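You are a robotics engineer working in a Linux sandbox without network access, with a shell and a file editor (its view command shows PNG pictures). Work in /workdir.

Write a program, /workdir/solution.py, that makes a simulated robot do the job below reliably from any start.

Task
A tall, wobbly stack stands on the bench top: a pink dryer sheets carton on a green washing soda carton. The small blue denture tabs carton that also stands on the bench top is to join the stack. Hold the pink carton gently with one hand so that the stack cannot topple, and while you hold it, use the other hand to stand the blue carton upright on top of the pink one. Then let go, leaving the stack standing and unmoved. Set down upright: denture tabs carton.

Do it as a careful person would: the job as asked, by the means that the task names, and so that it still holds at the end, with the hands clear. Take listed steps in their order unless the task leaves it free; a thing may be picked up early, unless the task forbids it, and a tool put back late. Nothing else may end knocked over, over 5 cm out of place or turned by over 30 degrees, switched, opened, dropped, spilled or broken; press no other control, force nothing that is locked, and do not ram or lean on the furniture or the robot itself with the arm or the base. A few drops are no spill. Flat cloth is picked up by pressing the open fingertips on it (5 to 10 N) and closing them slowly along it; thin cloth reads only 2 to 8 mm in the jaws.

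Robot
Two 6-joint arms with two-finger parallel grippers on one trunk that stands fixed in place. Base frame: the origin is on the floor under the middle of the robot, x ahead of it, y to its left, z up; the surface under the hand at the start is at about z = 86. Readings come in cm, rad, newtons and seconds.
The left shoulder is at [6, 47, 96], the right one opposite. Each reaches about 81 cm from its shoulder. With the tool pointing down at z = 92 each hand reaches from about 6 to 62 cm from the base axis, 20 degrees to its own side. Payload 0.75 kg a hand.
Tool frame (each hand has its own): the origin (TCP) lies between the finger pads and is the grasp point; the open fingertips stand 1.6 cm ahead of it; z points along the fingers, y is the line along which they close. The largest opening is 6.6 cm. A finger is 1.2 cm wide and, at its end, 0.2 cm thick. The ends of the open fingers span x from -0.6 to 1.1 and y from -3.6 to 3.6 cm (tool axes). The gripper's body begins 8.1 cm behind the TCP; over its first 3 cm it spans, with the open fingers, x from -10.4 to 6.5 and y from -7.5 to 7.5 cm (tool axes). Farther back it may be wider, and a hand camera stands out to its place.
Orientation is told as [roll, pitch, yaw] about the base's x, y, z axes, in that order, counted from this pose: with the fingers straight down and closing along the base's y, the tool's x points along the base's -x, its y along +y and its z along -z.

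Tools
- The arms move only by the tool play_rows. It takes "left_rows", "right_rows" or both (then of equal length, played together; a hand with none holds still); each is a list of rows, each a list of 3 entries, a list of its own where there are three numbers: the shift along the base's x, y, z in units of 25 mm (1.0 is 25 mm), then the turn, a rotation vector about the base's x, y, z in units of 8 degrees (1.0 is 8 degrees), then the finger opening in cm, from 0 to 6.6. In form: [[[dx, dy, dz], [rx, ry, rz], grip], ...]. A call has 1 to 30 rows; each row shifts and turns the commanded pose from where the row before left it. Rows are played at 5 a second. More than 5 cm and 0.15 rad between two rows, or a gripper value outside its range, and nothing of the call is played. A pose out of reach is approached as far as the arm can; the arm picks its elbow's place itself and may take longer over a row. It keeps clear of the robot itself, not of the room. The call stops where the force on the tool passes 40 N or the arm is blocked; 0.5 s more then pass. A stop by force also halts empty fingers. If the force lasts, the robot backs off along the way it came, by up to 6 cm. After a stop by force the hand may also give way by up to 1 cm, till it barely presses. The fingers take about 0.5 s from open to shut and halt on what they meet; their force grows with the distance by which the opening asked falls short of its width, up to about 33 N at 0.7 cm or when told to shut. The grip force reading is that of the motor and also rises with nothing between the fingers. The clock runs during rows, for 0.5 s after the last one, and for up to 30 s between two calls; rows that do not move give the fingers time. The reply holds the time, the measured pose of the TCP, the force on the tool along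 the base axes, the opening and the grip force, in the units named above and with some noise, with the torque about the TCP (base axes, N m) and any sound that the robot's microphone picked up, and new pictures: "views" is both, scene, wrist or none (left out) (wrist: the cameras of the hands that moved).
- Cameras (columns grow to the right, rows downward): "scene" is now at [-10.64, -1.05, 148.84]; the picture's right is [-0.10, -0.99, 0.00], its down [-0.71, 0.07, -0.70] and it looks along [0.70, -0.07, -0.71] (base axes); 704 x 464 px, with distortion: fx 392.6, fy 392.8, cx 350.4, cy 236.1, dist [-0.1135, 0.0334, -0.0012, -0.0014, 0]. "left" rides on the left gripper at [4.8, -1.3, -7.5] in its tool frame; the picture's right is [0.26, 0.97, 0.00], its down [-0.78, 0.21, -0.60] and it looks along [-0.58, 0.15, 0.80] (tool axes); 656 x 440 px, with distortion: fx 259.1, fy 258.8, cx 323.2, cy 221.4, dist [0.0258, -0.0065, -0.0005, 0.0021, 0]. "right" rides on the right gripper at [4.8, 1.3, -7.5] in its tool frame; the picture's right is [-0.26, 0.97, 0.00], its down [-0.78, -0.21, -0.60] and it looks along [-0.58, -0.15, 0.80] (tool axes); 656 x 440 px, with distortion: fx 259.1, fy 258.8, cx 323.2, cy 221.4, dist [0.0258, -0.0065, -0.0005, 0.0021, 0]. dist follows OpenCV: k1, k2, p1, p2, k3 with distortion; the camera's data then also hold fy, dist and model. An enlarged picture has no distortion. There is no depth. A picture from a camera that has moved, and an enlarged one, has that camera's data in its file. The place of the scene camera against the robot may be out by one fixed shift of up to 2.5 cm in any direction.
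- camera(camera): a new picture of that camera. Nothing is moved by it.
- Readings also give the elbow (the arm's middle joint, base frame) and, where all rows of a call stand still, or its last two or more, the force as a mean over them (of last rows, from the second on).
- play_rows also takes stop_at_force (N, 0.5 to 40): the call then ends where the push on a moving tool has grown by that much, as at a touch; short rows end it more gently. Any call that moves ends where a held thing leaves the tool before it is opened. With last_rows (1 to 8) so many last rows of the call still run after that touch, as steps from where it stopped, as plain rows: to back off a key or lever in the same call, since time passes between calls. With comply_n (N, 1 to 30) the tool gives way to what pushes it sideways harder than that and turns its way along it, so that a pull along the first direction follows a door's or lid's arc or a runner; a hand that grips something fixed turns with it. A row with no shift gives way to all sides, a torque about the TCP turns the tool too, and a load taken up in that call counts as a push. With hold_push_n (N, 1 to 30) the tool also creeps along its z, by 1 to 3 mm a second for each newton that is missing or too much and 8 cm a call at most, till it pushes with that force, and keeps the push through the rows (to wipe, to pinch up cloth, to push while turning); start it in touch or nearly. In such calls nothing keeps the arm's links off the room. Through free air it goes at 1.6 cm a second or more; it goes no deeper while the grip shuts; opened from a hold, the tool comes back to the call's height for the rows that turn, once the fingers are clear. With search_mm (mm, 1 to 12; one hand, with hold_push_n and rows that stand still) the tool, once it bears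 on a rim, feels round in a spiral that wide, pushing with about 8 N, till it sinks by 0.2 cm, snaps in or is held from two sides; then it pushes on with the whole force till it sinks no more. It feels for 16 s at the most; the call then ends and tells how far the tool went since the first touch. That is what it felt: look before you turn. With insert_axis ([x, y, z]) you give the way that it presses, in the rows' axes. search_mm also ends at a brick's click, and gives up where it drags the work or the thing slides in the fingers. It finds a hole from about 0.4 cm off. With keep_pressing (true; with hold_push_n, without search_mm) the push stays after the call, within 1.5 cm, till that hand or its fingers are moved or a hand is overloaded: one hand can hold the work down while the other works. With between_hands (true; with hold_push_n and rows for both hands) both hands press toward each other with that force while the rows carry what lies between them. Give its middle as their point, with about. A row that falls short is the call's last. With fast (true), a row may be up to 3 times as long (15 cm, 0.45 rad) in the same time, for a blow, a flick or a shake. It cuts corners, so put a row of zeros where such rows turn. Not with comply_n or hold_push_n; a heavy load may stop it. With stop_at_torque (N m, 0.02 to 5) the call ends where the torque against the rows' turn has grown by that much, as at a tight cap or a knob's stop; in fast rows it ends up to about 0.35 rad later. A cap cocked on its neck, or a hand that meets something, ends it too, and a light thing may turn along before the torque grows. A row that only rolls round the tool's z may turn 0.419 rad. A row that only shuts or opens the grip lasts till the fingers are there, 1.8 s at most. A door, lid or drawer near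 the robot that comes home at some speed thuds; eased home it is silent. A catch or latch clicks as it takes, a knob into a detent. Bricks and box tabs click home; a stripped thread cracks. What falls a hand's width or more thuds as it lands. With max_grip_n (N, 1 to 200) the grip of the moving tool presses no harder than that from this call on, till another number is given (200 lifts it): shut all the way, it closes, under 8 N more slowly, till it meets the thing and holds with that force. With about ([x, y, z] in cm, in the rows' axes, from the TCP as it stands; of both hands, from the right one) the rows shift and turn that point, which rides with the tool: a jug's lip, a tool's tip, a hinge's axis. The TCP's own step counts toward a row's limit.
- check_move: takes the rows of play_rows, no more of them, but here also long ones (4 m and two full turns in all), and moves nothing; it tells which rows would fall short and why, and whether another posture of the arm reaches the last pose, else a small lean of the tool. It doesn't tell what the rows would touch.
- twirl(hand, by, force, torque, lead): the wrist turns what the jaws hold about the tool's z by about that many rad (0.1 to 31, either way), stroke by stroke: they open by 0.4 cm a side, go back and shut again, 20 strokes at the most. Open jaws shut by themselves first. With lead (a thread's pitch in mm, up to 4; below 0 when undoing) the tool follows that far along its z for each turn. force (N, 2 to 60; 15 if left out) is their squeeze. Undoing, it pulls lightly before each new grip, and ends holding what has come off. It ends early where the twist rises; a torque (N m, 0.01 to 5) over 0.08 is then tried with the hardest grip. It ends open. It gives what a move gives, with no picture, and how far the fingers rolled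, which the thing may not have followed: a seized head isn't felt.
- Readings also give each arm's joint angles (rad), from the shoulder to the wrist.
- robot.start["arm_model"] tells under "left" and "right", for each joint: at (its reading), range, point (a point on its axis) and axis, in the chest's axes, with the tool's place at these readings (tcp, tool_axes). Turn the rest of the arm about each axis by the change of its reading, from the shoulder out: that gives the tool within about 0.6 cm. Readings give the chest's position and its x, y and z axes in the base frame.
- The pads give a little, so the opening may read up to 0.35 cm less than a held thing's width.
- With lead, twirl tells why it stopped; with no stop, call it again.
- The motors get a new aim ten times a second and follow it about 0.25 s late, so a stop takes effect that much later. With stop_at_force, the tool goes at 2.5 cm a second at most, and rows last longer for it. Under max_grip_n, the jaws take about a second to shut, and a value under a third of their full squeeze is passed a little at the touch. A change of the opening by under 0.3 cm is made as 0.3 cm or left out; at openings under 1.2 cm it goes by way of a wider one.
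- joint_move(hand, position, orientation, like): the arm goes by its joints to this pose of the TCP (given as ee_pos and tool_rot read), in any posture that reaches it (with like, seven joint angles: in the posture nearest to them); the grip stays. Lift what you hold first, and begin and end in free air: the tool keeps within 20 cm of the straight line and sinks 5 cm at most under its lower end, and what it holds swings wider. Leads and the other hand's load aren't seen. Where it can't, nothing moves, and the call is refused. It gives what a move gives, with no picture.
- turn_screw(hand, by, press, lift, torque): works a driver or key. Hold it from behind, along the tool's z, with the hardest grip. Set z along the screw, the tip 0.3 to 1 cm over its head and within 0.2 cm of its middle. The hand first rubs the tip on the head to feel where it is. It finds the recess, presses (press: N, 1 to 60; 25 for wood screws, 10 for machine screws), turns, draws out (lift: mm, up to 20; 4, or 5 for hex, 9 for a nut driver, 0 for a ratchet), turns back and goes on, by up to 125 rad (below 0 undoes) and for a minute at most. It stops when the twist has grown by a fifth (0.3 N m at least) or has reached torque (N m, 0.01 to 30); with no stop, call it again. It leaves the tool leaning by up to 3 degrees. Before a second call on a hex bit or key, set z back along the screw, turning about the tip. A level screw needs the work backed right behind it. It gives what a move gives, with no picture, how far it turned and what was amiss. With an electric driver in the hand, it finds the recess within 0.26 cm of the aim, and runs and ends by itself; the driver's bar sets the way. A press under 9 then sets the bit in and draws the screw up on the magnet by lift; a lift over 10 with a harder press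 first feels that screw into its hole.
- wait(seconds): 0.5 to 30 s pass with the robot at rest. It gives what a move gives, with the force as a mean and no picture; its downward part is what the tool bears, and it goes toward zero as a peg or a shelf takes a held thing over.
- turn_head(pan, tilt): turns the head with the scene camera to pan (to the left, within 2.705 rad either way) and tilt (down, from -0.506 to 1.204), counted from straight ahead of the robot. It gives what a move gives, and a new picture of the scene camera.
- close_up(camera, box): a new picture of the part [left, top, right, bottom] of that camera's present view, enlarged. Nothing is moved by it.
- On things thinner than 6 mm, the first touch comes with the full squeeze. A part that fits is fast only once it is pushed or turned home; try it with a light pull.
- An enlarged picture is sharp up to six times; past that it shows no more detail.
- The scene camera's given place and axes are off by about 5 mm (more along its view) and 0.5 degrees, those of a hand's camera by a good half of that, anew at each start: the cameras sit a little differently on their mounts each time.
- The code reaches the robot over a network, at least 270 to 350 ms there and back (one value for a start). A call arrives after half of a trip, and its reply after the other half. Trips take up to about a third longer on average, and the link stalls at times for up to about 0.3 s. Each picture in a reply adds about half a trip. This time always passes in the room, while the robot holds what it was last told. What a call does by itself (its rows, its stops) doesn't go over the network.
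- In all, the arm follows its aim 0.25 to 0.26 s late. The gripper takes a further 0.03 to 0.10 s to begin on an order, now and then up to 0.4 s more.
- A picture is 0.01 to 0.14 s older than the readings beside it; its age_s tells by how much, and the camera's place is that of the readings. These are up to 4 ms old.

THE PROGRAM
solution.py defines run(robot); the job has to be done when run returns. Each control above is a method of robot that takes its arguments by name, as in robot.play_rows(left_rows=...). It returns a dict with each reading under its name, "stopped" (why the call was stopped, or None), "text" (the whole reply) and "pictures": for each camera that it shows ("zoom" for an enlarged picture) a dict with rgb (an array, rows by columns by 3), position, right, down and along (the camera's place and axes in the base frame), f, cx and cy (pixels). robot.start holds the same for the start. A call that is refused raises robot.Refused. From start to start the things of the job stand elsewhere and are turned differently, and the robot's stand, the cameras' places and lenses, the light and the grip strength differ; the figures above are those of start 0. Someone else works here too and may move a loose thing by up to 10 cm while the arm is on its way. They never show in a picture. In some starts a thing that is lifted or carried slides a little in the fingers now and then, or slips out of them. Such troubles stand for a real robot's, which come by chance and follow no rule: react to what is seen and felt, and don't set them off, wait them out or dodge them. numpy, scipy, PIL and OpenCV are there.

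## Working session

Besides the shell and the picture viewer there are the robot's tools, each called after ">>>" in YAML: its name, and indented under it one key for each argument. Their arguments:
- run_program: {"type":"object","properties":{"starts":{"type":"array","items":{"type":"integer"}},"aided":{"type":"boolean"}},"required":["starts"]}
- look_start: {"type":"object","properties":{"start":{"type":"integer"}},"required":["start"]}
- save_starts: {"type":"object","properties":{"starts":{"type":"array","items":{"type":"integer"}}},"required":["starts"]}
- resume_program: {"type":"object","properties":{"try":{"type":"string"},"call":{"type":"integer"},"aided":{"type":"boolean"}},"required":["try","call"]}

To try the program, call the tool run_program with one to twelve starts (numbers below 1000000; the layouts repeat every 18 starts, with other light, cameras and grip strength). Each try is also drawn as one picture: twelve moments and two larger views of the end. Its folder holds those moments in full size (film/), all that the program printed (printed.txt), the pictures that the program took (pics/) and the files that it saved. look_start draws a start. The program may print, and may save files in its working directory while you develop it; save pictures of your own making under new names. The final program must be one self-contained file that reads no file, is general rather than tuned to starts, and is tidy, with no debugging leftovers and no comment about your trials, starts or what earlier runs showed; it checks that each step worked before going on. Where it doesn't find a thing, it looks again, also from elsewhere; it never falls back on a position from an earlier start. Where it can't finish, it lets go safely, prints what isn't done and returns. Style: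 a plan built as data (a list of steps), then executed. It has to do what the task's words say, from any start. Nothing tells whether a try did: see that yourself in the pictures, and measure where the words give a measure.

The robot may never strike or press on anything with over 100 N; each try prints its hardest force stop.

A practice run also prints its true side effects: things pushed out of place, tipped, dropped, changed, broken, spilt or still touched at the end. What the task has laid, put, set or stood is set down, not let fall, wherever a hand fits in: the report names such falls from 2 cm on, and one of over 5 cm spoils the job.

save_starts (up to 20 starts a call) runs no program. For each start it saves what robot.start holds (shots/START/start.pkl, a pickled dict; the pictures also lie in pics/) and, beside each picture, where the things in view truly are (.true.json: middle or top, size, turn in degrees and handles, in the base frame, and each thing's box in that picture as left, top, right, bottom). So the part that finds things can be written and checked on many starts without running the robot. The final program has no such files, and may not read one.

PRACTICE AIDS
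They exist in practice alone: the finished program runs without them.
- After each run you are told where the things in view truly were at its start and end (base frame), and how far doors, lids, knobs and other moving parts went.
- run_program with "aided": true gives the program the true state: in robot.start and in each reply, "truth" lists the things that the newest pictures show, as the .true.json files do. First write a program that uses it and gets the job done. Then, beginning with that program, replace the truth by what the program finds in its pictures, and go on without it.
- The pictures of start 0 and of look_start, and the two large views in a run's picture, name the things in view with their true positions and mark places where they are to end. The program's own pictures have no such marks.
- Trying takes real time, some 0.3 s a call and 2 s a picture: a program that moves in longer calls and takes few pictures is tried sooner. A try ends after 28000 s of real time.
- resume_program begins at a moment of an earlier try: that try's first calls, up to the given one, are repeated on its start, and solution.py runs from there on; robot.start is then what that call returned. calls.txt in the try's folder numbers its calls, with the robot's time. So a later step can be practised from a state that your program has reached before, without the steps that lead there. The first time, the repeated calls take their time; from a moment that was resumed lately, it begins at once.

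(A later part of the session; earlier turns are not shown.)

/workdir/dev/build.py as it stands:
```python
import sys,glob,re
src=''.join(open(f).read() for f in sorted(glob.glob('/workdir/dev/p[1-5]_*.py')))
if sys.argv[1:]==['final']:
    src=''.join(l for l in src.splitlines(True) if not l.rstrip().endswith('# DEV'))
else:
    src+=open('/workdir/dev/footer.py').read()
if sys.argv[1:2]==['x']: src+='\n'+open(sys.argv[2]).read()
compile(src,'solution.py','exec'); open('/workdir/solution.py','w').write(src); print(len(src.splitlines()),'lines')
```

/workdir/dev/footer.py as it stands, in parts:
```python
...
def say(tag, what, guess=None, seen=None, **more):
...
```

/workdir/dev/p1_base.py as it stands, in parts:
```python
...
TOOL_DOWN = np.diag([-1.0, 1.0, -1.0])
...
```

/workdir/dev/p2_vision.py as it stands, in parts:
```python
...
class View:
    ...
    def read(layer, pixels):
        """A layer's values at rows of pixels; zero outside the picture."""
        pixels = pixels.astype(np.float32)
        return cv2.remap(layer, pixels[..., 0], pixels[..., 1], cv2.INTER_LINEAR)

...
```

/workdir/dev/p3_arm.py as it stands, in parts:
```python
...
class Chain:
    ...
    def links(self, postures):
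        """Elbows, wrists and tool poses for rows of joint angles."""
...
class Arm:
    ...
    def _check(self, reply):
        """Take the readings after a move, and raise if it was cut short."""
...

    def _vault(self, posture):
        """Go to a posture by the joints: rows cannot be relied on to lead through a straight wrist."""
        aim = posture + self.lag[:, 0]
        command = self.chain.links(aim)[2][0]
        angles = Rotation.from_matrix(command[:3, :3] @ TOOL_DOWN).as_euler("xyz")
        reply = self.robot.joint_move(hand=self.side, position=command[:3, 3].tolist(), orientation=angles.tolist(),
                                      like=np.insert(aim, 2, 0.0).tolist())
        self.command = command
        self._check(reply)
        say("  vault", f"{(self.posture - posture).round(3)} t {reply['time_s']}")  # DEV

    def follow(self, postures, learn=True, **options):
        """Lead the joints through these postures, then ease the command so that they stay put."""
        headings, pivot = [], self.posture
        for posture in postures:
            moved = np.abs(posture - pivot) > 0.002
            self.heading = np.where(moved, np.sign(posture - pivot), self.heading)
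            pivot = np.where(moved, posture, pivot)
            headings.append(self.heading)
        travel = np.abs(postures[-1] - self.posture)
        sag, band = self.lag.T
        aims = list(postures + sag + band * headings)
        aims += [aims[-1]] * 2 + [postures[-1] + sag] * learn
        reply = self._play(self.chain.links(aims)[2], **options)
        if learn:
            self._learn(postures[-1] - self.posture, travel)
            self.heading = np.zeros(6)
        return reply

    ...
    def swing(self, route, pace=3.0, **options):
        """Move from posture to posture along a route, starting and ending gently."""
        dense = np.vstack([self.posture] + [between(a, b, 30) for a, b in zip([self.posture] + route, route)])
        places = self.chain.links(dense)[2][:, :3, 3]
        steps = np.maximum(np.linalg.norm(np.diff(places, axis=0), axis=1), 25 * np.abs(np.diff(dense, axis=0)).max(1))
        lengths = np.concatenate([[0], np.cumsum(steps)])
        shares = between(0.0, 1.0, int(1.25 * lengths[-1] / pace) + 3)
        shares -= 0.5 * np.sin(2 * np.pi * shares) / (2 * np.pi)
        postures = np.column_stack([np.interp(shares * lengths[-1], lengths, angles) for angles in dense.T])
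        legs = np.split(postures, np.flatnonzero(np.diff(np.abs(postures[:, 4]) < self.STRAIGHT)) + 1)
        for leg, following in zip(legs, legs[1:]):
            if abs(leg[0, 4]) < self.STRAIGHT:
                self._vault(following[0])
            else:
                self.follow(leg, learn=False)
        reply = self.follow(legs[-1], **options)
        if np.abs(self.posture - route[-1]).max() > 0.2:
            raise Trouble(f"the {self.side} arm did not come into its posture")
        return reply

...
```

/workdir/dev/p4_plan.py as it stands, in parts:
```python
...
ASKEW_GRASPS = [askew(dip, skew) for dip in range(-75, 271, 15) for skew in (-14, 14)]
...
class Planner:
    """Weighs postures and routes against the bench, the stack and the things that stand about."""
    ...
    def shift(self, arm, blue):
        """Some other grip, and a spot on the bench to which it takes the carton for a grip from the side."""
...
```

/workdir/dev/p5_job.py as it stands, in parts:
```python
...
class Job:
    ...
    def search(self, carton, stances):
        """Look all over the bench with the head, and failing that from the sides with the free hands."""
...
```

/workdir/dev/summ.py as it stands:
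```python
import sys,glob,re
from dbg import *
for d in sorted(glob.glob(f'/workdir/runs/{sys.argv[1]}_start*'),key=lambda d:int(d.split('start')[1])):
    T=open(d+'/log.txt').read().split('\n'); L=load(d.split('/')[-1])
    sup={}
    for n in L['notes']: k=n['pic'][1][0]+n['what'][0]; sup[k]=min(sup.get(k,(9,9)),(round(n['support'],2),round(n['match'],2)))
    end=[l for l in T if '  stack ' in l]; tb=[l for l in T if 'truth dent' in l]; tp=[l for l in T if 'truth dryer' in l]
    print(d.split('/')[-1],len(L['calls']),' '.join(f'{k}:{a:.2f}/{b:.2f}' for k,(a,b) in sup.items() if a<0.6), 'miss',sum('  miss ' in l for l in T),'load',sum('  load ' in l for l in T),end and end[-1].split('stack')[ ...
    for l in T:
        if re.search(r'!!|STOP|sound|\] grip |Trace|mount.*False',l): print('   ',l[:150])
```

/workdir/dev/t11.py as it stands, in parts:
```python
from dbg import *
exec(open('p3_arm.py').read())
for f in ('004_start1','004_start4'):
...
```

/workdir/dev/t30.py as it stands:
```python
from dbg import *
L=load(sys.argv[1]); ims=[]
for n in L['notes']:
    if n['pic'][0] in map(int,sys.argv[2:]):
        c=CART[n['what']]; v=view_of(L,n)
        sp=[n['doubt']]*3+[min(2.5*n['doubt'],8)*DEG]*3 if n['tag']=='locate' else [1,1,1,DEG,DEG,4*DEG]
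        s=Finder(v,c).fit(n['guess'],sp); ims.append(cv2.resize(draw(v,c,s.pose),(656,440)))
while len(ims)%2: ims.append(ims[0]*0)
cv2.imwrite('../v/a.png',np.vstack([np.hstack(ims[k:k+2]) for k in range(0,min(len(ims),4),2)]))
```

```bash
cd /workdir/dev; python3 - <<'E'
p=open('p3_arm.py').read()
old=p[p.index("    def _vault("):p.index("    def follow(")]
new='''    def _vault(self, posture):
        """Go to a posture by the joints, as rows may stall at a straight wrist; whether the robot would."""
        aim = posture + self.lag[:, 0]
        command = self.chain.links(aim)[2][0]
        angles = Rotation.from_matrix(command[:3, :3] @ TOOL_DOWN).as_euler("xyz")
        try:
            reply = self.robot.joint_move(hand=self.side, position=command[:3, 3].tolist(),
                                          orientation=angles.tolist(), like=np.insert(aim, 2, 0.0).tolist())
        except self.robot.Refused:
            say("!!", "vault refused")  # DEV
            return False
        self.command = command
        self._check(reply)
        say("  vault", f"{(self.posture - posture).round(3)} t {reply['time_s']}")  # DEV
        return True

'''
p=p.replace(old,new)
p=p.replace('''            if abs(leg[0, 4]) < self.STRAIGHT:
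                self._vault(following[0])
            else:
                self.follow(leg, learn=False)
''','''            if abs(leg[0, 4]) >= self.STRAIGHT or not self._vault(following[0]):
                self.follow(leg, learn=False)
''')
open('p3_arm.py','w').write(p)
E
cat > x6.py <<'E'
_next, _used = Planner.next_move, []
def _forced(self, arm, blue):
    global OTHER_GRASPS
    if _used:
        return _next(self, arm, blue)
    keep = OTHER_GRASPS
    rng = np.random.default_rng(int(arm.robot.start["pictures"]["scene"]["rgb"].sum()))
    OTHER_GRASPS = [ASKEW_GRASPS[k] for k in rng.permutation(len(ASKEW_GRASPS))]
    out = self.shift(arm, blue)
    OTHER_GRASPS = keep
    if out: _used.append(1)
    return out
Planner.next_move = _forced
E
python3 build.py x x6.py
```

```text
1466 lines
```

>>> run_program:
  starts: [42,44,47,51]
  aided: true

```text
start 42: the program ran to its end; ended at 276 s after 102 calls; force stops 0; side effects: none; picture: runs/021_start42/film.png
truly, at the start (base frame, cm): dryer sheets box middle [41.0, 5.0, 108.5], turned -90.0 degrees; denture tabs box middle [35.4, -8.8, 91.2], turned 47.0 degrees; hair colour box middle [35.0, 30.0, 91.2], turned -90.0 degrees; toothbrush head middle [58.8, -53.0, 104.9], turned -90.0 degrees; ultraviolet steriliser box start button middle [52.8, 45.9, 91.2], slid to -0.0 (shut 0.0, open 0.3); electric toothbrush power button middle [57.4, -53.0, 96.5], slid to -0.0 (shut 0.0, open 0.3); ultraviolet steriliser box lid middle [54.9, 59.0, 91.7], turned to -0.0 degrees (shut 0.0, open 100.0); electric toothbrush middle [59.0, -53.0, 93.5], turned -90.0 degrees; ultraviolet steriliser box middle [55.0, 56.6, 88.5], turned -90.0 degrees; brush washer pad middle [57.0, 33.0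, 89.3], turned to 0.0 degrees (shut 0.0, open 360.0); brush washer middle [57.0, 31.5, 89.8], turned -90.0 degrees; bench jug middle [57.5, -25.0, 93.2], turned 0.0 degrees; brush washer switch middle [55.8, 26.1, 89.3], slid to 0.0 (shut 0.0, open 1.8); rechargeable battery middle [51.9, -70.0, 86.7], turned -94.0 degrees
truly, at the end (base frame, cm): dryer sheets box middle [40.9, 5.1, 108.5], turned -91.0 degrees; denture tabs box middle [40.4, 4.9, 121.2], turned 90.0 degrees; hair colour box middle [35.0, 30.0, 91.2], turned -90.0 degrees; toothbrush head middle [58.8, -53.0, 104.9], turned -90.0 degrees; ultraviolet steriliser box start button middle [52.8, 45.9, 91.2], slid to -0.0 (shut 0.0, open 0.3); electric toothbrush power button middle [57.4, -53.0, 96.5], slid to -0.0 (shut 0.0, open 0.3); ultraviolet steriliser box lid middle [54.9, 59.0, 91.7], turned to -0.0 degrees (shut 0.0, open 100.0); electric toothbrush middle [59.0, -53.0, 93.5], turned -90.0 degrees; ultraviolet steriliser box middle [55.0, 56.6, 88.5], turned -90.0 degrees; brush washer pad middle [57.0, 33.0, 89.3], turned to 0.0 degrees (shut 0.0, open 360.0); brush washer middle [57.0, 31.5, 89.8], turned -90.0 degrees; bench jug middle [57.5, -25.0, 93.2], turned 0.0 degrees; brush washer switch middle [55.8, 26.1, 89.3], slid to 0.0 (shut 0.0, open 1.8); rechargeable battery middle [51.9, -70.0, 86.7], turned -94.0 degrees
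truly, parts that move: ultraviolet steriliser box start button slides from 0 (shut) to 3 (open) mm: -0 at the start, -0 to -0 on the way, -0 at the end; electric toothbrush power button slides from 0 (shut) to 3 (open) mm: -0 at the start, -0 to -0 on the way, -0 at the end; ultraviolet steriliser box lid turns from 0 (shut) to 100 (open) degrees: -0 at the start, -0 to -0 on the way, -0 at the end; brush washer pad turns from 0 (shut) to 360 (open) degrees: 0 at the start, 0 to 0 on the way, 0 at the end; brush washer switch slides from 0 (shut) to 18 (open) mm: 0 at the start, 0 to 0 on the way, 0 at the end; bench third top drawer slides from 0 (shut) to 400 (open) mm: 0 at the start, 0 to 0 on the way, 0 at the end; wax warmer dial turns from 0 (shut) to 180 (open) degrees: 0 at the start, 0 to 0 on the way, 0 at the end; wax warmer lid turns from 0 (shut) to 105 (open) degrees: -0 at the start, -0 to -0 on the way, -0 at the end
Could not get a clear way to grip the blue carton: the right hand has not got the blue carton.
Could not bring the blue carton to the stack: the right arm was stopped: stopped in row 14 (right hand): the held thing left the tool; the commanded pose is now the measured one.
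Done: the blue carton stands on the stack, and both hands are clear.
calls 102 time 275.8

start 44: the program ran to its end; ended at 213 s after 83 calls; force stops 0; side effects: none; picture: runs/021_start44/film.png
truly, at the start (base frame, cm): dryer sheets box middle [41.0, 5.0, 108.5], turned -90.0 degrees; denture tabs box middle [44.3, -13.2, 91.2], turned -154.0 degrees; hair colour box middle [35.0, 30.0, 91.2], turned -90.0 degrees; toothbrush head middle [58.8, -53.0, 104.9], turned -90.0 degrees; ultraviolet steriliser box start button middle [52.8, 45.9, 91.2], slid to -0.0 (shut 0.0, open 0.3); electric toothbrush power button middle [57.4, -53.0, 96.5], slid to -0.0 (shut 0.0, open 0.3); ultraviolet steriliser box lid middle [54.9, 59.0, 91.7], turned to -0.0 degrees (shut 0.0, open 100.0); electric toothbrush middle [59.0, -53.0, 93.5], turned -90.0 degrees; ultraviolet steriliser box middle [55.0, 56.6, 88.5], turned -90.0 degrees; brush washer pad middle [57.0, 33.0, 89.3], turned to 0.0 degrees (shut 0.0, open 360.0); brush washer middle [57.0, 31.5, 89.8], turned -90.0 degrees; bench jug middle [57.5, -25.0, 93.2], turned 0.0 degrees; brush washer switch middle [55.8, 26.1, 89.3], slid to 0.0 (shut 0.0, open 1.8); rechargeable battery middle [51.9, -70.0, 86.7], turned -94.0 degrees; rechargeable battery middle [55.9, -70.0, 86.7], turned -89.0 degrees
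truly, at the end (base frame, cm): dryer sheets box middle [40.9, 5.0, 108.5], turned -91.0 degrees; denture tabs box middle [40.5, 5.1, 121.2], turned -90.0 degrees; hair colour box middle [35.0, 30.0, 91.2], turned -90.0 degrees; toothbrush head middle [58.8, -53.0, 104.9], turned -90.0 degrees; ultraviolet steriliser box start button middle [52.8, 45.9, 91.2], slid to -0.0 (shut 0.0, open 0.3); electric toothbrush power button middle [57.4, -53.0, 96.5], slid to -0.0 (shut 0.0, open 0.3); ultraviolet steriliser box lid middle [54.9, 59.0, 91.7], turned to -0.0 degrees (shut 0.0, open 100.0); electric toothbrush middle [59.0, -53.0, 93.5], turned -90.0 degrees; ultraviolet steriliser box middle [55.0, 56.6, 88.5], turned -90.0 degrees; brush washer pad middle [57.0, 33.0, 89.3], turned to 0.0 degrees (shut 0.0, open 360.0); brush washer middle [57.0, 31.5, 89.8], turned -90.0 degrees; bench jug middle [57.5, -25.0, 93.2], turned 0.0 degrees; brush washer switch middle [55.8, 26.1, 89.3], slid to 0.0 (shut 0.0, open 1.8); rechargeable battery middle [51.9, -70.0, 86.7], turned -94.0 degrees
truly, parts that move: ultraviolet steriliser box start button slides from 0 (shut) to 3 (open) mm: -0 at the start, -0 to -0 on the way, -0 at the end; electric toothbrush power button slides from 0 (shut) to 3 (open) mm: -0 at the start, -0 to -0 on the way, -0 at the end; ultraviolet steriliser box lid turns from 0 (shut) to 100 (open) degrees: -0 at the start, -0 to -0 on the way, -0 at the end; brush washer pad turns from 0 (shut) to 360 (open) degrees: 0 at the start, 0 to 0 on the way, 0 at the end; brush washer switch slides from 0 (shut) to 18 (open) mm: 0 at the start, 0 to 0 on the way, 0 at the end; roller heater switch slides from 0 (shut) to 18 (open) mm: 0 at the start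, 0 to 0 on the way, 0 at the end; bench third top drawer slides from 0 (shut) to 400 (open) mm: 0 at the start, 0 to 0 on the way, 0 at the end; straightener arm turns from 0 (shut) to 9 (open) degrees: 9 at the start, 9 to 9 on the way, 9 at the end
Done: the blue carton stands on the stack, and both hands are clear.
calls 83 time 212.2

start 47: the program ran to its end; ended at 270 s after 104 calls; force stops 0; side effects: none; picture: runs/021_start47/film.png
truly, at the start (base frame, cm): dryer sheets box middle [41.0, 5.0, 108.5], turned -90.0 degrees; denture tabs box middle [33.0, -20.6, 91.2], turned -129.0 degrees; hair colour box middle [35.0, 30.0, 91.2], turned -90.0 degrees; toothbrush head middle [58.8, -53.0, 104.9], turned -90.0 degrees; ultraviolet steriliser box start button middle [52.8, 45.9, 91.2], slid to -0.0 (shut 0.0, open 0.3); electric toothbrush power button middle [57.4, -53.0, 96.5], slid to -0.0 (shut 0.0, open 0.3); ultraviolet steriliser box lid middle [54.9, 59.0, 91.7], turned to -0.0 degrees (shut 0.0, open 100.0); electric toothbrush middle [59.0, -53.0, 93.5], turned -90.0 degrees; ultraviolet steriliser box middle [55.0, 56.6, 88.5], turned -90.0 degrees; brush washer pad middle [57.0, 33.0, 89.3], turned to 0.0 degrees (shut 0.0, open 360.0); bench jug middle [57.5, -25.0, 93.2], turned 0.0 degrees; brush washer middle [57.0, 31.5, 89.8], turned -90.0 degrees; brush washer switch middle [55.8, 26.1, 89.3], slid to 0.0 (shut 0.0, open 1.8); rechargeable battery middle [51.9, -70.0, 86.7], turned -94.0 degrees
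truly, at the end (base frame, cm): dryer sheets box middle [41.0, 5.1, 108.5], turned -90.0 degrees; denture tabs box middle [40.6, 4.8, 121.2], turned -98.0 degrees; hair colour box middle [35.0, 30.0, 91.2], turned -90.0 degrees; toothbrush head middle [58.8, -53.0, 104.9], turned -90.0 degrees; ultraviolet steriliser box start button middle [52.8, 45.9, 91.2], slid to -0.0 (shut 0.0, open 0.3); electric toothbrush power button middle [57.4, -53.0, 96.5], slid to -0.0 (shut 0.0, open 0.3); ultraviolet steriliser box lid middle [54.9, 59.0, 91.7], turned to -0.0 degrees (shut 0.0, open 100.0); electric toothbrush middle [59.0, -53.0, 93.5], turned -90.0 degrees; ultraviolet steriliser box middle [55.0, 56.6, 88.5], turned -90.0 degrees; brush washer pad middle [57.0, 33.0, 89.3], turned to 0.0 degrees (shut 0.0, open 360.0); brush washer middle [57.0, 31.5, 89.8], turned -90.0 degrees; bench jug middle [57.5, -25.0, 93.2], turned 0.0 degrees; brush washer switch middle [55.8, 26.1, 89.3], slid to 0.0 (shut 0.0, open 1.8); rechargeable battery middle [51.9, -70.0, 86.7], turned -94.0 degrees
truly, parts that move: ultraviolet steriliser box start button slides from 0 (shut) to 3 (open) mm: -0 at the start, -0 to -0 on the way, -0 at the end; electric toothbrush power button slides from 0 (shut) to 3 (open) mm: -0 at the start, -0 to -0 on the way, -0 at the end; ultraviolet steriliser box lid turns from 0 (shut) to 100 (open) degrees: -0 at the start, -0 to -0 on the way, -0 at the end; brush washer pad turns from 0 (shut) to 360 (open) degrees: 0 at the start, 0 to 0 on the way, 0 at the end; brush washer switch slides from 0 (shut) to 18 (open) mm: 0 at the start, 0 to 0 on the way, 0 at the end; straightener arm turns from 0 (shut) to 9 (open) degrees: 9 at the start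, 9 to 9 on the way, 9 at the end; bench third top drawer slides from 0 (shut) to 400 (open) mm: 0 at the start, 0 to 0 on the way, 0 at the end; roller heater switch slides from 0 (shut) to 18 (open) mm: 0 at the start, 0 to 0 on the way, 0 at the end
Could not pick up the blue carton: the right hand does not see the blue carton before it.
Done: the blue carton stands on the stack, and both hands are clear.
calls 104 time 269.8

start 51: the program ran to its end; ended at 208 s after 79 calls; force stops 0; side effects: none; picture: runs/021_start51/film.png
truly, at the start (base frame, cm): dryer sheets box middle [46.0, 0.0, 108.5], turned -90.0 degrees; denture tabs box middle [38.9, -24.2, 91.2], turned 127.0 degrees; hair colour box middle [40.0, 25.0, 91.2], turned -90.0 degrees; toothbrush head middle [63.8, -58.0, 104.9], turned -90.0 degrees; ultraviolet steriliser box start button middle [57.8, 40.9, 91.2], slid to -0.0 (shut 0.0, open 0.3); ultraviolet steriliser box lid middle [59.9, 54.0, 91.7], turned to -0.0 degrees (shut 0.0, open 100.0); electric toothbrush power button middle [62.4, -58.0, 96.5], slid to -0.0 (shut 0.0, open 0.3); ultraviolet steriliser box middle [60.0, 51.6, 88.5], turned -90.0 degrees; electric toothbrush middle [64.0, -58.0, 93.5], turned -90.0 degrees; bench jug middle [62.5, -30.0, 93.2], turned 0.0 degrees
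truly, at the end (base frame, cm): dryer sheets box middle [45.8, 0.0, 108.5], turned -91.0 degrees; denture tabs box middle [45.3, 0.2, 121.2], turned -90.0 degrees; hair colour box middle [40.0, 25.0, 91.2], turned -90.0 degrees; toothbrush head middle [63.8, -58.0, 104.9], turned -90.0 degrees; ultraviolet steriliser box start button middle [57.8, 40.9, 91.2], slid to -0.0 (shut 0.0, open 0.3); ultraviolet steriliser box lid middle [59.9, 54.0, 91.7], turned to -0.0 degrees (shut 0.0, open 100.0); electric toothbrush power button middle [62.4, -58.0, 96.5], slid to -0.0 (shut 0.0, open 0.3); ultraviolet steriliser box middle [60.0, 51.6, 88.5], turned -90.0 degrees; electric toothbrush middle [64.0, -58.0, 93.5], turned -90.0 degrees; bench jug middle [62.5, -30.0, 93.2], turned 0.0 degrees
truly, parts that move: ultraviolet steriliser box start button slides from 0 (shut) to 3 (open) mm: -0 at the start, -0 to -0 on the way, -0 at the end; ultraviolet steriliser box lid turns from 0 (shut) to 100 (open) degrees: -0 at the start, -0 to -0 on the way, -0 at the end; electric toothbrush power button slides from 0 (shut) to 3 (open) mm: -0 at the start, -0 to -0 on the way, -0 at the end; bench third top drawer slides from 0 (shut) to 400 (open) mm: 0 at the start, 0 to 0 on the way, 0 at the end; roller heater switch slides from 0 (shut) to 18 (open) mm: 0 at the start, 0 to 0 on the way, 0 at the end; straightener arm turns from 0 (shut) to 9 (open) degrees: 9 at the start, 9 to 9 on the way, 9 at the end; brush washer switch slides from 0 (shut) to 18 (open) mm: 0 at the start, 0 to 0 on the way, 0 at the end; brush washer pad turns from 0 (shut) to 360 (open) degrees: 0 at the start, 0 to 0 on the way, 0 at the end
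Done: the blue carton stands on the stack, and both hands are clear.
calls 79 time 207.0
```

```bash
cd /workdir/dev; python3 summ.py 021 | cut -c1-170; grep -v "locate\|inspect\|truth dryer\|truth washi" ../runs/021_start42/log.txt | sed -n 6,75p | cut -c1-130
```

```text
021_start42 102 zp:0.56/0.91 zb:0.48/0.86 miss 21 load 4  [-0.56 -0.2  12.75] tilt 1.0  ([40.4, 4.9, 121.2], 90.0, 0)  ([40.9, 5.1, 108.5], -91.0, 0)
    [7] grip right az 47 dip 75 at [-1.1 -0.2  4.1] bend 1 leeway 0.0 to (array([ 39., -19.,  91.]), 75)
    [15] !! the right hand has not got the blue carton
    [25] grip right az 47 dip 10 at [-1.   0.   2.4] bend -1 leeway 0.0 to False
    [49] STOP stopped in row 14 (right hand): the held thing left the tool; the commanded pose is now the measured one
    [49] !! the right arm was stopped: stopped in row 14 (right hand): the held thing left the tool; the commanded pose is now the measured one
    [59] grip right az 46 dip 14 at [-1.   0.   1.5] bend -1 leeway 0.0 to False
021_start44 83 zp:0.55/0.89 zb:0.51/0.81 rb:0.49/0.79 miss 16 load 5  [-0.48  0.09 12.75] tilt 0.8  ([40.5, 5.1, 121.2], -90.0, 0)  ([40.9, 5.0, 108.5], -91.0, 0)
    [5] grip right az 26 dip 75 at [-1.1 -0.2  4.1] bend 1 leeway 0.0 to (array([ 38., -19.,  91.]), 75)
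    [28] grip right az 76 dip 14 at [-1.   0.   1.5] bend 1 leeway 0.0 to False
021_start47 104 zb:0.54/0.77 rb:0.50/0.50 miss 25 load 5  [-0.27 -0.24 12.75] tilt 0.9  ([40.6, 4.8, 121.2], -98.0, 0)  ([41.0, 5.1, 108.5], -90.0, 0)
    [7] grip right az 51 dip 30 at [-2.8 -0.2  1.6] bend 1 leeway 0.0 to (array([ 38., -20.,  91.]), 75)
    [33] grip right az 75 dip 14 at [-1.   0.   1.5] bend 1 leeway 0.0 to False
    [54] !! the right hand does not see the blue carton before it
    [63] grip right az 75 dip 14 at [-1.   0.   1.5] bend 1 leeway 0.0 to False
021_start51 79 zb:0.45/0.84 rb:0.38/0.63 miss 17 load 4  [-0.32  0.12 12.75] tilt 0.7  ([45.3, 0.2, 121.2], -90.0, 0)  ([45.8, 0.0, 108.5], -91.0, 0)
    [4] grip right az -53 dip 60 at [-2.4 -0.2  4.2] bend 1 leeway 0.0 to (array([ 45., -24.,  91.]), 75)
    [29] grip right az 75 dip 14 at [-1.   0.   1.5] bend 1 leeway 0.0 to False
[4] == find the blue carton
[7] == raise the blue carton if it lies flat
[7] == get a clear way to grip the blue carton
[7] grip right az 47 dip 75 at [-1.1 -0.2  4.1] bend 1 leeway 0.0 to (array([ 39., -19.,  91.]), 75)
[11]   miss [-0.95  0.36  0.39] [ 0.1 -1.5 -0.9] off [0.3  0.93 0.21] tw [ 0.3 -1.7 -0.7]
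[12]   miss [0.01 0.11 0.2 ] [-0.8  0.4  0.4] off [0.29 0.94 0.23] tw [-0.4 -1.4 -0.2]
[13]   miss [0.08 0.06 0.18] [-0.  -0.   0.1] off [0.23 0.92 0.23] tw [-0.2 -1.4 -0.2]
[14]   miss [ 0.18  0.02 -0.08] [ 0.4 -0.   0.2] off [0.22 0.93 0.18] tw [ 0.3 -1.5  0. ]
[15]     truth dentu ([35.4, -8.8, 91.3], 47.0, 1)
[15]   gripped width 4.92
[15] !! the right hand has not got the blue carton
[17]     truth dentu ([35.3, -8.7, 91.2], 47.0, 0)
[22] == find the blue carton
[25] == raise the blue carton if it lies flat
[25] == get a clear way to grip the blue carton
[25] grip right az 47 dip 10 at [-1.   0.   2.4] bend -1 leeway 0.0 to False
[25] == hold the pink carton
[30]   miss [-0.56  0.48 -0.91] [ 0.5  0.3 -0.5] off [0.37 0.74 0.73] tw [ 0.2  0.4 -0.6]
[31]   miss [-0.08  0.17 -0.11] [-1.  -0.9  0.1] off [0.53 0.81 0.65] tw [-0.9  0.  -0.3]
[32]   miss [ 0.23 -0.04  0.1 ] [0.1 0.2 0.1] off [0.55 0.82 0.65] tw [-0.9 -0.  -0.2]
[33]   miss [-0.28  0.15  0.07] [-0.3 -0.4  0. ] off [0.6  0.8  0.59] tw [-1.1 -0.  -0.3]
[34]   miss [ 0.13  0.07 -0.05] [-0.1  0.4  0.3] off [0.65 0.79 0.57] tw [-1.2 -0.  -0.2]
[35]   gripped width 5.42
[35] == pick up the blue carton
[38]   vault [-0.01  0.01 -0.01 -0.02  0.01  0.02] t 96.8
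[41]   miss [-0.81  1.02  0.31] [ 0.3 -0.   2.2] off [-0.33  0.93  0.86] tw [ 0.8 -0.4  2.2]
[42]   miss [ 0.11 -0.16  0.11] [-0.  -0.1 -0.7] off [-0.36  0.97  0.83] tw [ 1.  -0.7  1.9]
[43]   miss [ 0.28  0.36 -0.09] [ 0.7 -1.1  0.1] off [-0.7   1.09  0.63] tw [ 1.9 -1.9  2. ]
[44]   miss [-0.11  0.13  0.03] [ 0.8 -0.6  0.2] off [-0.61  1.1   0.59] tw [ 2.3 -2.5  2.2]
[45]   miss [ 0.12  0.13 -0.02] [-1.2  1.  -0.2] off [-0.69  1.15  0.66] tw [ 1.3 -1.5  1.7]
[46]   miss [0.   0.07 0.12] [-0.1  0.2 -0.2] off [-0.72  1.18  0.63] tw [ 1.  -1.1  1.5]
[47]     truth dentu ([35.3, -8.7, 91.3], 47.0, 0)
[47]   gripped width 4.42
[48]     truth dentu ([35.5, -8.8, 94.8], 47.0, 0)
[48] == bring the blue carton to the stack
[49] STOP stopped in row 14 (right hand): the held thing left the tool; the commanded pose is now the measured one
[49]     truth dentu ([30.2, -14.9, 91.2], 46.0, 0)
[49] !! the right arm was stopped: stopped in row 14 (right hand): the held thing left the tool; the commanded pose is now the mea
[55]   vault [ 0.    0.    0.02 -0.04 -0.02  0.04] t 146.9
[56] == find the blue carton
[59] == raise the blue carton if it lies flat
[59] == get a clear way to grip the blue carton
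[59] grip right az 46 dip 14 at [-1.   0.   1.5] bend -1 leeway 0.0 to False
[59] == hold the pink carton
[59] == pick up the blue carton
[62]   vault [-0.01  0.01 -0.01 -0.05  0.01  0.05] t 168.1
[65]   miss [-1.09  1.11  0.18] [ 1.5 -1.9 -0.8] off [-0.41  0.94  0.65] tw [ 1.1 -1.7 -0.9]
[66]   miss [ 0.08  0.09 -0.18] [ 0.2 -0.2  0.7] off [-0.45  0.93  0.62] tw [ 1.3 -1.8 -0.7]
[67]   miss [0.35 0.34 0.04] [-0.5  0.8  0.2] off [-0.72  1.19  0.66] tw [ 1.6 -1.5 -0.2]
[68]   miss [-0.09 -0.06  0.01] [-0.  -0.3 -0. ] off [-0.7   1.16  0.67] tw [ 1.5 -1.4  0. ]
[69]   miss [0.23 0.01 0.17] [-0.2  0.4  0.6] off [-0.64  1.18  0.63] tw [ 1.5 -1.3  0.3]
[70]   miss [-0.02  0.04  0.05] [-0.3  0.   0.2] off [-0.61  1.17  0.62] tw [ 1.3 -1.3  0.4]
[71]     truth dentu ([30.3, -14.9, 91.3], 47.0, 0)
[71]   gripped width 4.42
[72]     truth dentu ([30.3, -15.1, 95.1], 46.0, 1)
[72] == bring the blue carton to the stack
[73]     truth dentu ([32.3, -15.3, 109.6], 60.0, 3)
[74]     truth dentu ([41.2, -5.4, 125.8], 91.0, 6)
[75]   load [  0.75 -10.53   4.35] tilt 5.4
[76]     truth dentu ([41.0, -4.3, 126.8], 91.0, 2)
[76] == line the blue carton up over the pink one
[77]     truth dentu ([40.5, 5.1, 123.6], 91.0, 1)
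[78]   load [0.06 0.12 2.09] tilt 2.2
[79]     truth dentu ([40.6, 5.3, 121.9], 88.0, 2)
[80]   load [0.03 0.25 0.39] tilt 1.6
[80] == stand the blue carton on the pink one
[81]     truth dentu ([40.6, 5.2, 122.0], 88.0, 2)
[82]     truth dentu ([40.5, 5.0, 121.3], 90.0, 0)
[82]   lower depth 0.7 miss [-0.01 -0.09  0.44]
[83]     truth dentu ([40.4, 4.9, 121.1], 90.0, 0)
```

```bash
cd /workdir/dev; grep -B14 -A3 '!!' ../runs/021_start47/log.txt | cut -c1-150
```

```text
[48] locate blue carton d [-4.74  2.97 -2.73] [0.5 0.6 5.5] s 0.70 m 0.78 right
[48]   miss [-1.89 -4.26 -3.08] [-0.5 -1.  -5.5] off [ 3.38 -3.03  2.85] tw [-0.5 -0.6 -5.5]
[49] locate blue carton d [-0.3   0.64  0.48] [-4.3  1.1  6.3] s 0.86 m 0.75 right
[49]   miss [ 1.46  0.66 -0.16] [ 4.  -1.  -6.4] off [ 2.43 -3.58  1.5 ] tw [  3.8  -1.4 -11.8]
[50] locate blue carton d [ 0.09 -0.75 -0.72] [-0.8  0.1  0.1] s 0.87 m 0.75 right
[50]   miss [-0.97  0.2   0.26] [ 1.  -0.5  0.2] off [ 2.32 -2.89  2.08] tw [  4.6  -1.4 -11.9]
[51] locate blue carton d [-0.52  0.64  0.82] [ 0.4 -0.2 -0. ] s 0.87 m 0.73 right
[51]   miss [ 1.2  -0.55 -0.32] [-0.5  1.1 -0.2] off [ 2.86 -3.52  1.32] tw [  4.2  -1.3 -11.9]
[52] locate blue carton d [ 0.01 -0.   -0.1 ] [-0.2 -0.1  0. ] s 0.91 m 0.76 right
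[52]   miss [-0.15 -0.04  0.01] [ 0.3  0.2 -0.1] off [ 2.85 -3.53  1.4 ] tw [  4.3  -1.2 -11.9]
[53] locate blue carton d [-0.17 -0.02  0.03] [ 0.2 -0.3  0.1] s 0.84 m 0.73 right
[53]   miss [0.11 0.04 0.16] [-0.3  0.3 -0.1] off [ 3.02 -3.5   1.39] tw [  4.1  -1.  -12. ]
[54] locate blue carton d [-0.06  0.03  0.07] [ 0.8 -0.9 -0. ] s 0.73 m 0.46 right
[54] locate blue carton d [-0.05  0.03  0.07] [ 0.8 -0.9 -0.2] s 0.74 m 0.46 right
[54] !! the right hand does not see the blue carton before it
[60] == find the blue carton
[62] inspect blue carton d [-0.18 -0.    0.07] [-0.   0.1 -0.2] s 0.65 m 0.88 zoom
[63] inspect blue carton d [-0.08 -0.04 -0.12] [-0.7 -0.7 -0.2] s 0.57 m 0.78 zoom
```

```bash
cd /workdir/dev; grep -n "truth dentu\|inspect blue" ../runs/021_start47/log.txt | sed -n 9,22p | cut -c1-130; for s in 44 47 51; do grep -A3 -m1 "gripped width" ../runs/021_start$s/log.txt | cut -c1-130; done
cat > t43.py <<'E'
import glob,re,numpy as np
rows=[]
for d in sorted(glob.glob('/workdir/runs/0[0-2]*/log.txt')):
    for l in open(d):
        m=re.search(r'off \[(.*?)\] tw \[(.*?)\]',l)
        if m:
            o,t=(np.array(g.split(),float) for g in m.groups()); rows.append((d.split('/')[-2],np.hypot(*o[:2]),abs(o[2]),abs(t[2]),np.hypot(*t[:2])))
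R={}
for r in rows: R[r[0]]=np.maximum(R.get(r[0],0),r[1:])
A=np.array(list(R.values())); print(len(A),np.percentile(A,[50,90,95],axis=0).round(1))
for k,v in R.items():
    if v[0]>2.6 or v[2]>6 or v[3]>7: print(k,v.round(1))
E
python3 t43.py; python3 t30.py 021_start47 52 53
```

```text
40:[22]     truth dentu ([38.1, -19.0, 92.7], -105.0, 1)
41:[23]     truth dentu ([38.4, -19.0, 91.3], -105.0, 1)
43:[24]     truth dentu ([38.5, -19.0, 91.3], -106.0, 0)
45:[25]     truth dentu ([38.5, -18.9, 91.3], -106.0, 0)
46:[26]     truth dentu ([38.4, -18.9, 91.3], -106.0, 0)
47:[27]     truth dentu ([38.4, -18.9, 91.2], -106.0, 0)
48:[32] inspect blue carton d [-0.23  0.01  0.11] [-0.1  0.2 -0.3] s 0.64 m 0.88 zoom
49:[33] inspect blue carton d [-0.11 -0.03 -0.1 ] [-0.7 -0.7 -0.1] s 0.54 m 0.77 zoom
66:[44] inspect blue carton d [ 0.25 -0.09 -0.3 ] [-0.1 -0.6  0.1] s 0.66 m 0.88 zoom
67:[47] inspect blue carton d [ 0.24 -0.09 -0.29] [-0.1 -0.6  0.1] s 0.66 m 0.88 zoom
84:[62] inspect blue carton d [-0.18 -0.    0.07] [-0.   0.1 -0.2] s 0.65 m 0.88 zoom
85:[63] inspect blue carton d [-0.08 -0.04 -0.12] [-0.7 -0.7 -0.2] s 0.57 m 0.78 zoom
91:[64] inspect blue carton d [ 0.24 -0.09 -0.29] [-0.2 -0.6 -0. ] s 0.66 m 0.88 zoom
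92:[67] inspect blue carton d [ 0.25 -0.09 -0.29] [-0.2 -0.6 -0. ] s 0.66 m 0.89 zoom
[14]   gripped width 4.88
[15]     truth dentu ([44.2, -13.0, 94.7], -152.0, 6)
[15] locate blue carton d [ 0.14 -0.44 -0.39] [-7.7 -0.9 -0.4] s 0.68 m 0.77 right
[16]     truth dentu ([38.9, -19.1, 95.5], -105.0, 0)
[18]   gripped width 4.58
[19]     truth dentu ([32.7, -20.3, 95.7], -125.0, 5)
[19] locate blue carton d [ 0.24 -0.12  0.12] [-1.5 -3.5 -5.6] s 0.68 m 0.68 right
[20]     truth dentu ([38.4, -19.0, 91.4], -100.0, 2)
[13]   gripped width 4.83
[14]     truth dentu ([38.8, -22.9, 94.6], 140.0, 19)
[14] locate blue carton d [-0.15  0.04  0.68] [-0.  -0.5  2.9] s 0.38 m 0.63 right
[14] locate blue carton d [-0.25 -0.07  0.66] [-1.6  1.2  1.7] s 0.38 m 0.68 right
53 [[1.8 0.9 2.3 3.7]
 [2.5 1.5 5.8 6.6]
 [4.9 2.2 6.8 8.3]]
008_start27 [2.9 0.8 3.  2.5]
008_start29 [ 5.6  1.2 11.7  9.6]
012_start29 [6.4 2.3 1.2 6.6]
013_start40 [1.7 0.7 6.2 5.1]
013_start47 [4.9 1.9 7.7 8.9]
018_start40 [1.7 0.8 6.1 5.1]
018_start46 [ 2.1  1.5  1.8 17.9]
021_start47 [ 4.8  2.9 12.   7.8]
```

View /workdir/v/a.png

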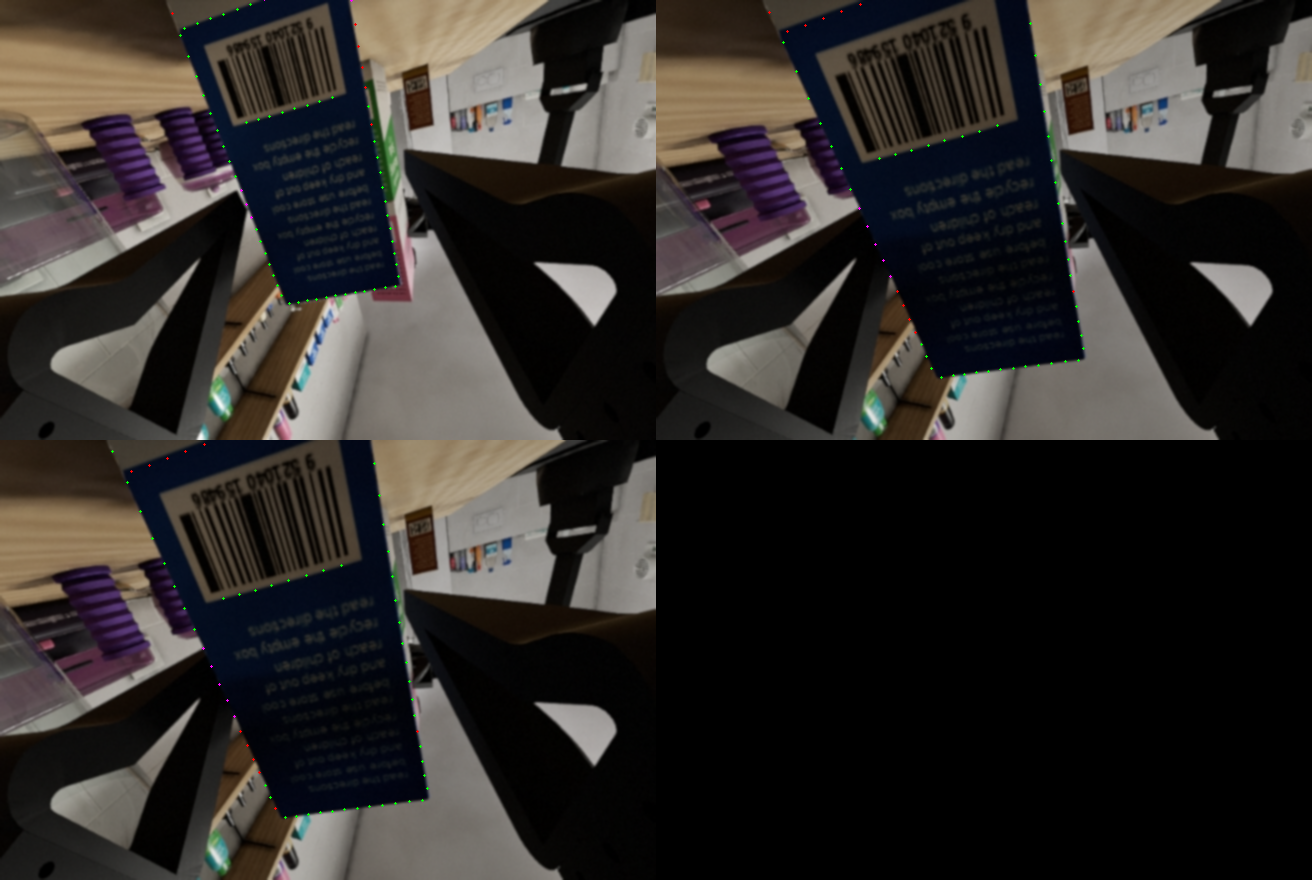

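```bash
cd /workdir/dev
for r in 021_start47 013_start47 012_start29 008_start29; do echo $r; grep "  miss\|\] grip \|hold the pink" ../runs/$r/log.txt | sed 's/miss.*off/off/' | awk '{k=$2} k!="off"{print substr($0,1,70); n=0} k=="off"{n++; if(n==1||n==4)print}' | head -12; done
```

```text
021_start47
[7] grip right az 51 dip 30 at [-2.8 -0.2  1.6] bend 1 leeway 0.0 to (
[11]   off [ 1.3  -2.02  2.7 ] tw [ 7.5 -2.2 -7.9]
[14]   off [ 1.71 -2.84  1.77] tw [ 6.6 -0.3 -9.8]
[33] grip right az 75 dip 14 at [-1.   0.   1.5] bend 1 leeway 0.0 to 
[33] == hold the pink carton
[38]   off [-0.8  -0.21  0.67] tw [-1.2 -2.1  1.1]
[41]   off [-0.4  -0.15  0.61] tw [-1.1 -2.1  0.9]
[63] grip right az 75 dip 14 at [-1.   0.   1.5] bend 1 leeway 0.0 to 
[63] == hold the pink carton
[68]   off [ 3.86 -2.89  2.92] tw [-0.9  0.1 -3.6]
[71]   off [ 2.95 -3.52  1.42] tw [  4.7  -1.3 -10.9]
013_start47
[7] grip right az 51 dip 14 bend -1 leeway 0.0 to False
[7] == hold the pink carton
[12]   off [-0.79 -0.19  0.68] tw [-1.  -2.1  0.9]
[15]   off [-0.4  -0.17  0.63] tw [-1.3 -2.1  0.9]
012_start29
[5] grip right az 51 dip 14 bend -1 leeway 0.0 to False
[5] == hold the pink carton
[10]   off [ 0.52 -0.12  0.88] tw [ 0.1 -1.9  0.1]
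[13]   off [ 0.74 -0.03  0.49] tw [-1.6 -2.2  0.1]
008_start29
[4] grip right az 51 bend -1
[4] == hold the pink carton
[8]   off [0.69 0.02 0.57] tw [-1.4 -2.3  0.4]
[11]   off [ 0.75 -0.05  0.48] tw [-1.5 -2.1  0.1]
[43] == hold the pink carton
[46]   off [ 4.03 -3.7   1.17] tw [  4.   -0.9 -10.5]
[49]   off [ 4.18 -3.68  1.16] tw [  3.5  -0.2 -11.7]
```

```bash
cd /workdir/dev; for r in 013_start47 012_start29; do echo $r; sed -n '/pick up the blue/,/let go of the blue/p' ../runs/$r/log.txt | grep -v "truth dryer\|truth washi\|inspect\|locate pink" | cut -c1-125 | head -34; done
```

```text
013_start47
[17] == pick up the blue carton
[22] locate blue carton d [-1.3   2.38 -3.5 ] [-8.6 -0.3  6.9] s 0.91 m 0.81 right
[22]   miss [-0.79 -1.88 -2.69] [ 8.7  1.  -7. ] off [ 0.02 -2.69  1.88] tw [ 8.6  0.3 -6.9]
[23] locate blue carton d [ 0.   -0.22  0.51] [-0.2 -1.  -0.5] s 0.86 m 0.76 right
[23]   miss [0.75 0.04 0.35] [-0.3  1.8  0.4] off [ 0.15 -2.55  1.46] tw [ 8.8  1.4 -6.4]
[24] locate blue carton d [-1.86  1.84  0.22] [2.9 1.8 0.5] s 0.91 m 0.76 right
[24]   miss [ 0.15 -2.55 -0.18] [-3.3 -1.7 -0.8] off [ 1.86 -4.22  1.54] tw [ 6.  -0.6 -6.9]
[25] locate blue carton d [-0.08  0.21  0.23] [ 0.3 -0.2  0.5] s 0.86 m 0.76 right
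[25]   miss [ 0.34 -0.02 -0.1 ] [-0.7  0.4 -0.6] off [ 1.88 -4.36  1.36] tw [ 5.7 -0.5 -7.4]
[26] locate blue carton d [-0.14  0.1  -0.04] [0.9 0.1 0.2] s 0.74 m 0.74 right
[26]   miss [ 0.09 -0.22  0.09] [-1.  -0.1 -0.2] off [ 2.01 -4.42  1.44] tw [ 4.8 -0.7 -7.6]
[27] locate blue carton d [-0.06  0.05  0.01] [ 0.6 -0.4  0.1] s 0.68 m 0.69 right
[27]   miss [ 0.02 -0.02  0.17] [-0.5  0.4 -0. ] off [ 2.08 -4.45  1.44] tw [ 4.2 -0.3 -7.7]
[28]     truth dentu ([33.1, -20.7, 91.3], -129.0, 0)
[28]   gripped width 4.46
[29]     truth dentu ([32.5, -20.4, 95.3], -128.0, 2)
[29] locate blue carton d [-0.1  -0.09  0.05] [ 0.8 -0.2  3.2] s 0.77 m 0.63 right
[29] == bring the blue carton to the stack
[30]     truth dentu ([32.3, -10.6, 123.9], -106.0, 7)
[31]     truth dentu ([35.8, -3.2, 127.8], -90.0, 6)
[31] locate blue carton d [-0.07  0.01 -0.99] [ 2.8 -0.4 -2.1] s 0.79 m 0.73 right
[32] locate blue carton d [-3.4   1.28  1.06] [2.  3.6 9.1] s 0.81 m 0.86 zoom
[32]   load [-4.8  -8.25  6.39] tilt 5.6
[32] == line the blue carton up over the pink one
[33]     truth dentu ([41.0, 5.2, 122.1], -106.0, 4)
[34]     truth dentu ([41.0, 5.3, 122.2], -105.0, 3)
[34] locate blue carton d [ 0.1   0.16 -1.25] [-2.   1.8  0.6] s 0.80 m 0.71 zoom
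[34]   load [0.35 0.29 0.83] tilt 3.0
[35]     truth dentu ([41.1, 5.2, 121.5], -106.0, 1)
[36] locate blue carton d [ 0.29 -0.09 -0.06] [-0.   0.4 -0.8] s 0.77 m 0.72 zoom
[36]   load [0.53 0.25 0.13] tilt 0.9
[37]     truth dentu ([40.6, 5.2, 122.2], -105.0, 1)
[38] locate blue carton d [-0.02  0.02  0.02] [ 0.1 -0.  -0.1] s 0.78 m 0.72 zoom
[38]   load [-0.04  0.22  0.77] tilt 0.2
012_start29
[15] == pick up the blue carton
[20] locate blue carton d [-2.18  1.94 -3.2 ] [-6.  -2.7 -0.5] s 0.77 m 0.75 right
[20]   miss [-1.72 -3.61 -1.26] [5.7 3.3 0.8] off [ 2.6  -2.71  2.3 ] tw [6.  2.7 0.5]
[21] locate blue carton d [0.06 1.76 1.69] [ 0.8 -0.9  0. ] s 0.57 m 0.77 right
[21]   miss [ 2.24 -0.93 -0.59] [-1.6  1.2  0.4] off [ 2.58 -4.43  0.86] tw [5.2 3.6 0.5]
[22] locate blue carton d [0.08 0.08 0.33] [ 0.2 -0.1  0.2] s 0.55 m 0.76 right
[22]   miss [ 0.21 -0.03 -0.01] [ 0.2  0.2 -0.1] off [ 2.49 -4.48  0.56] tw [5.1 3.7 0.3]
[23] locate blue carton d [-0.85  0.93 -0.35] [ 1.9  2.7 -0.3] s 0.71 m 0.72 right
[23]   miss [-0.13 -1.18 -0.08] [-2.1 -2.5  0. ] off [ 3.22 -5.32  0.95] tw [3.2 1.1 0.6]
[24] locate blue carton d [-0.3   0.02  0.1 ] [0.1 0.1 0.1] s 0.55 m 0.70 right
[24]   miss [-0.11 -0.2   0.23] [ 0.3 -0.4 -0.1] off [ 3.5  -5.32  0.85] tw [3.  0.9 0.5]
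[25] locate blue carton d [ 0.34 -0.2  -0.11] [0.2 0.3 0.3] s 0.39 m 0.66 right
[25] locate blue carton d [ 0.27 -0.19 -0.12] [-0.2  1.   1. ] s 0.44 m 0.66 right
[25]   miss [-0.03  0.4  -0.08] [-0.  -1.3 -1.2] off [ 3.14 -5.09  0.92] tw [ 3.2 -0.1 -0.5]
[26] locate blue carton d [ 0.1  -0.21 -0.02] [-0.4 -0.   0.2] s 0.46 m 0.70 right
[26]   miss [-0.38  0.08 -0.02] [ 0.9 -0.2 -0.6] off [ 3.03 -4.88  0.93] tw [ 3.6 -0.1 -0.7]
[27] locate blue carton d [ 0.21 -0.24 -0.11] [0.1 0.1 0.4] s 0.41 m 0.64 right
[27]   miss [0.09 0.34 0.08] [-0.3  0.4 -0.2] off [ 2.82 -4.64  1.04] tw [ 3.5 -0.2 -1.1]
[28] locate blue carton d [ 0.1  -0.02  0.05] [-0.2  0.3  0.1] s 0.43 m 0.67 right
[28]   miss [ 0.12  0.06 -0.07] [-0.  -0.3 -0.1] off [ 2.7  -4.62  0.98] tw [ 3.7 -0.6 -1.2]
[29]     truth dentu ([33.4, -20.9, 91.4], -133.0, 1)
[29]   gripped width 4.59
[30]     truth dentu ([33.0, -20.5, 95.2], -132.0, 2)
[30] locate blue carton d [ 0.04 -0.06  0.24] [ 0.5 -1.2  5.2] s 0.62 m 0.71 right
[30] == bring the blue carton to the stack
[31]     truth dentu ([27.2, -9.8, 115.2], -97.0, 12)
[32]     truth dentu ([37.2, -3.2, 128.8], -85.0, 6)
[32] locate blue carton d [-0.04  0.    0.07] [-1.4  1.3  1. ] s 0.63 m 0.74 right
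[33] locate blue carton d [-2.84  1.44  1.2 ] [4.7 2.8 4. ] s 0.78 m 0.79 zoom
[33]   load [-3.35 -8.17  7.33] tilt 5.1
[33] == line the blue carton up over the pink one
[34]     truth dentu ([41.2, 5.0, 122.9], -90.0, 3)
[35] locate blue carton d [ 0.28  0.03 -0.66] [-1.6  1.3 -0.2] s 0.71 m 0.80 zoom
[35]   load [0.61 0.04 1.48] tilt 2.5
```

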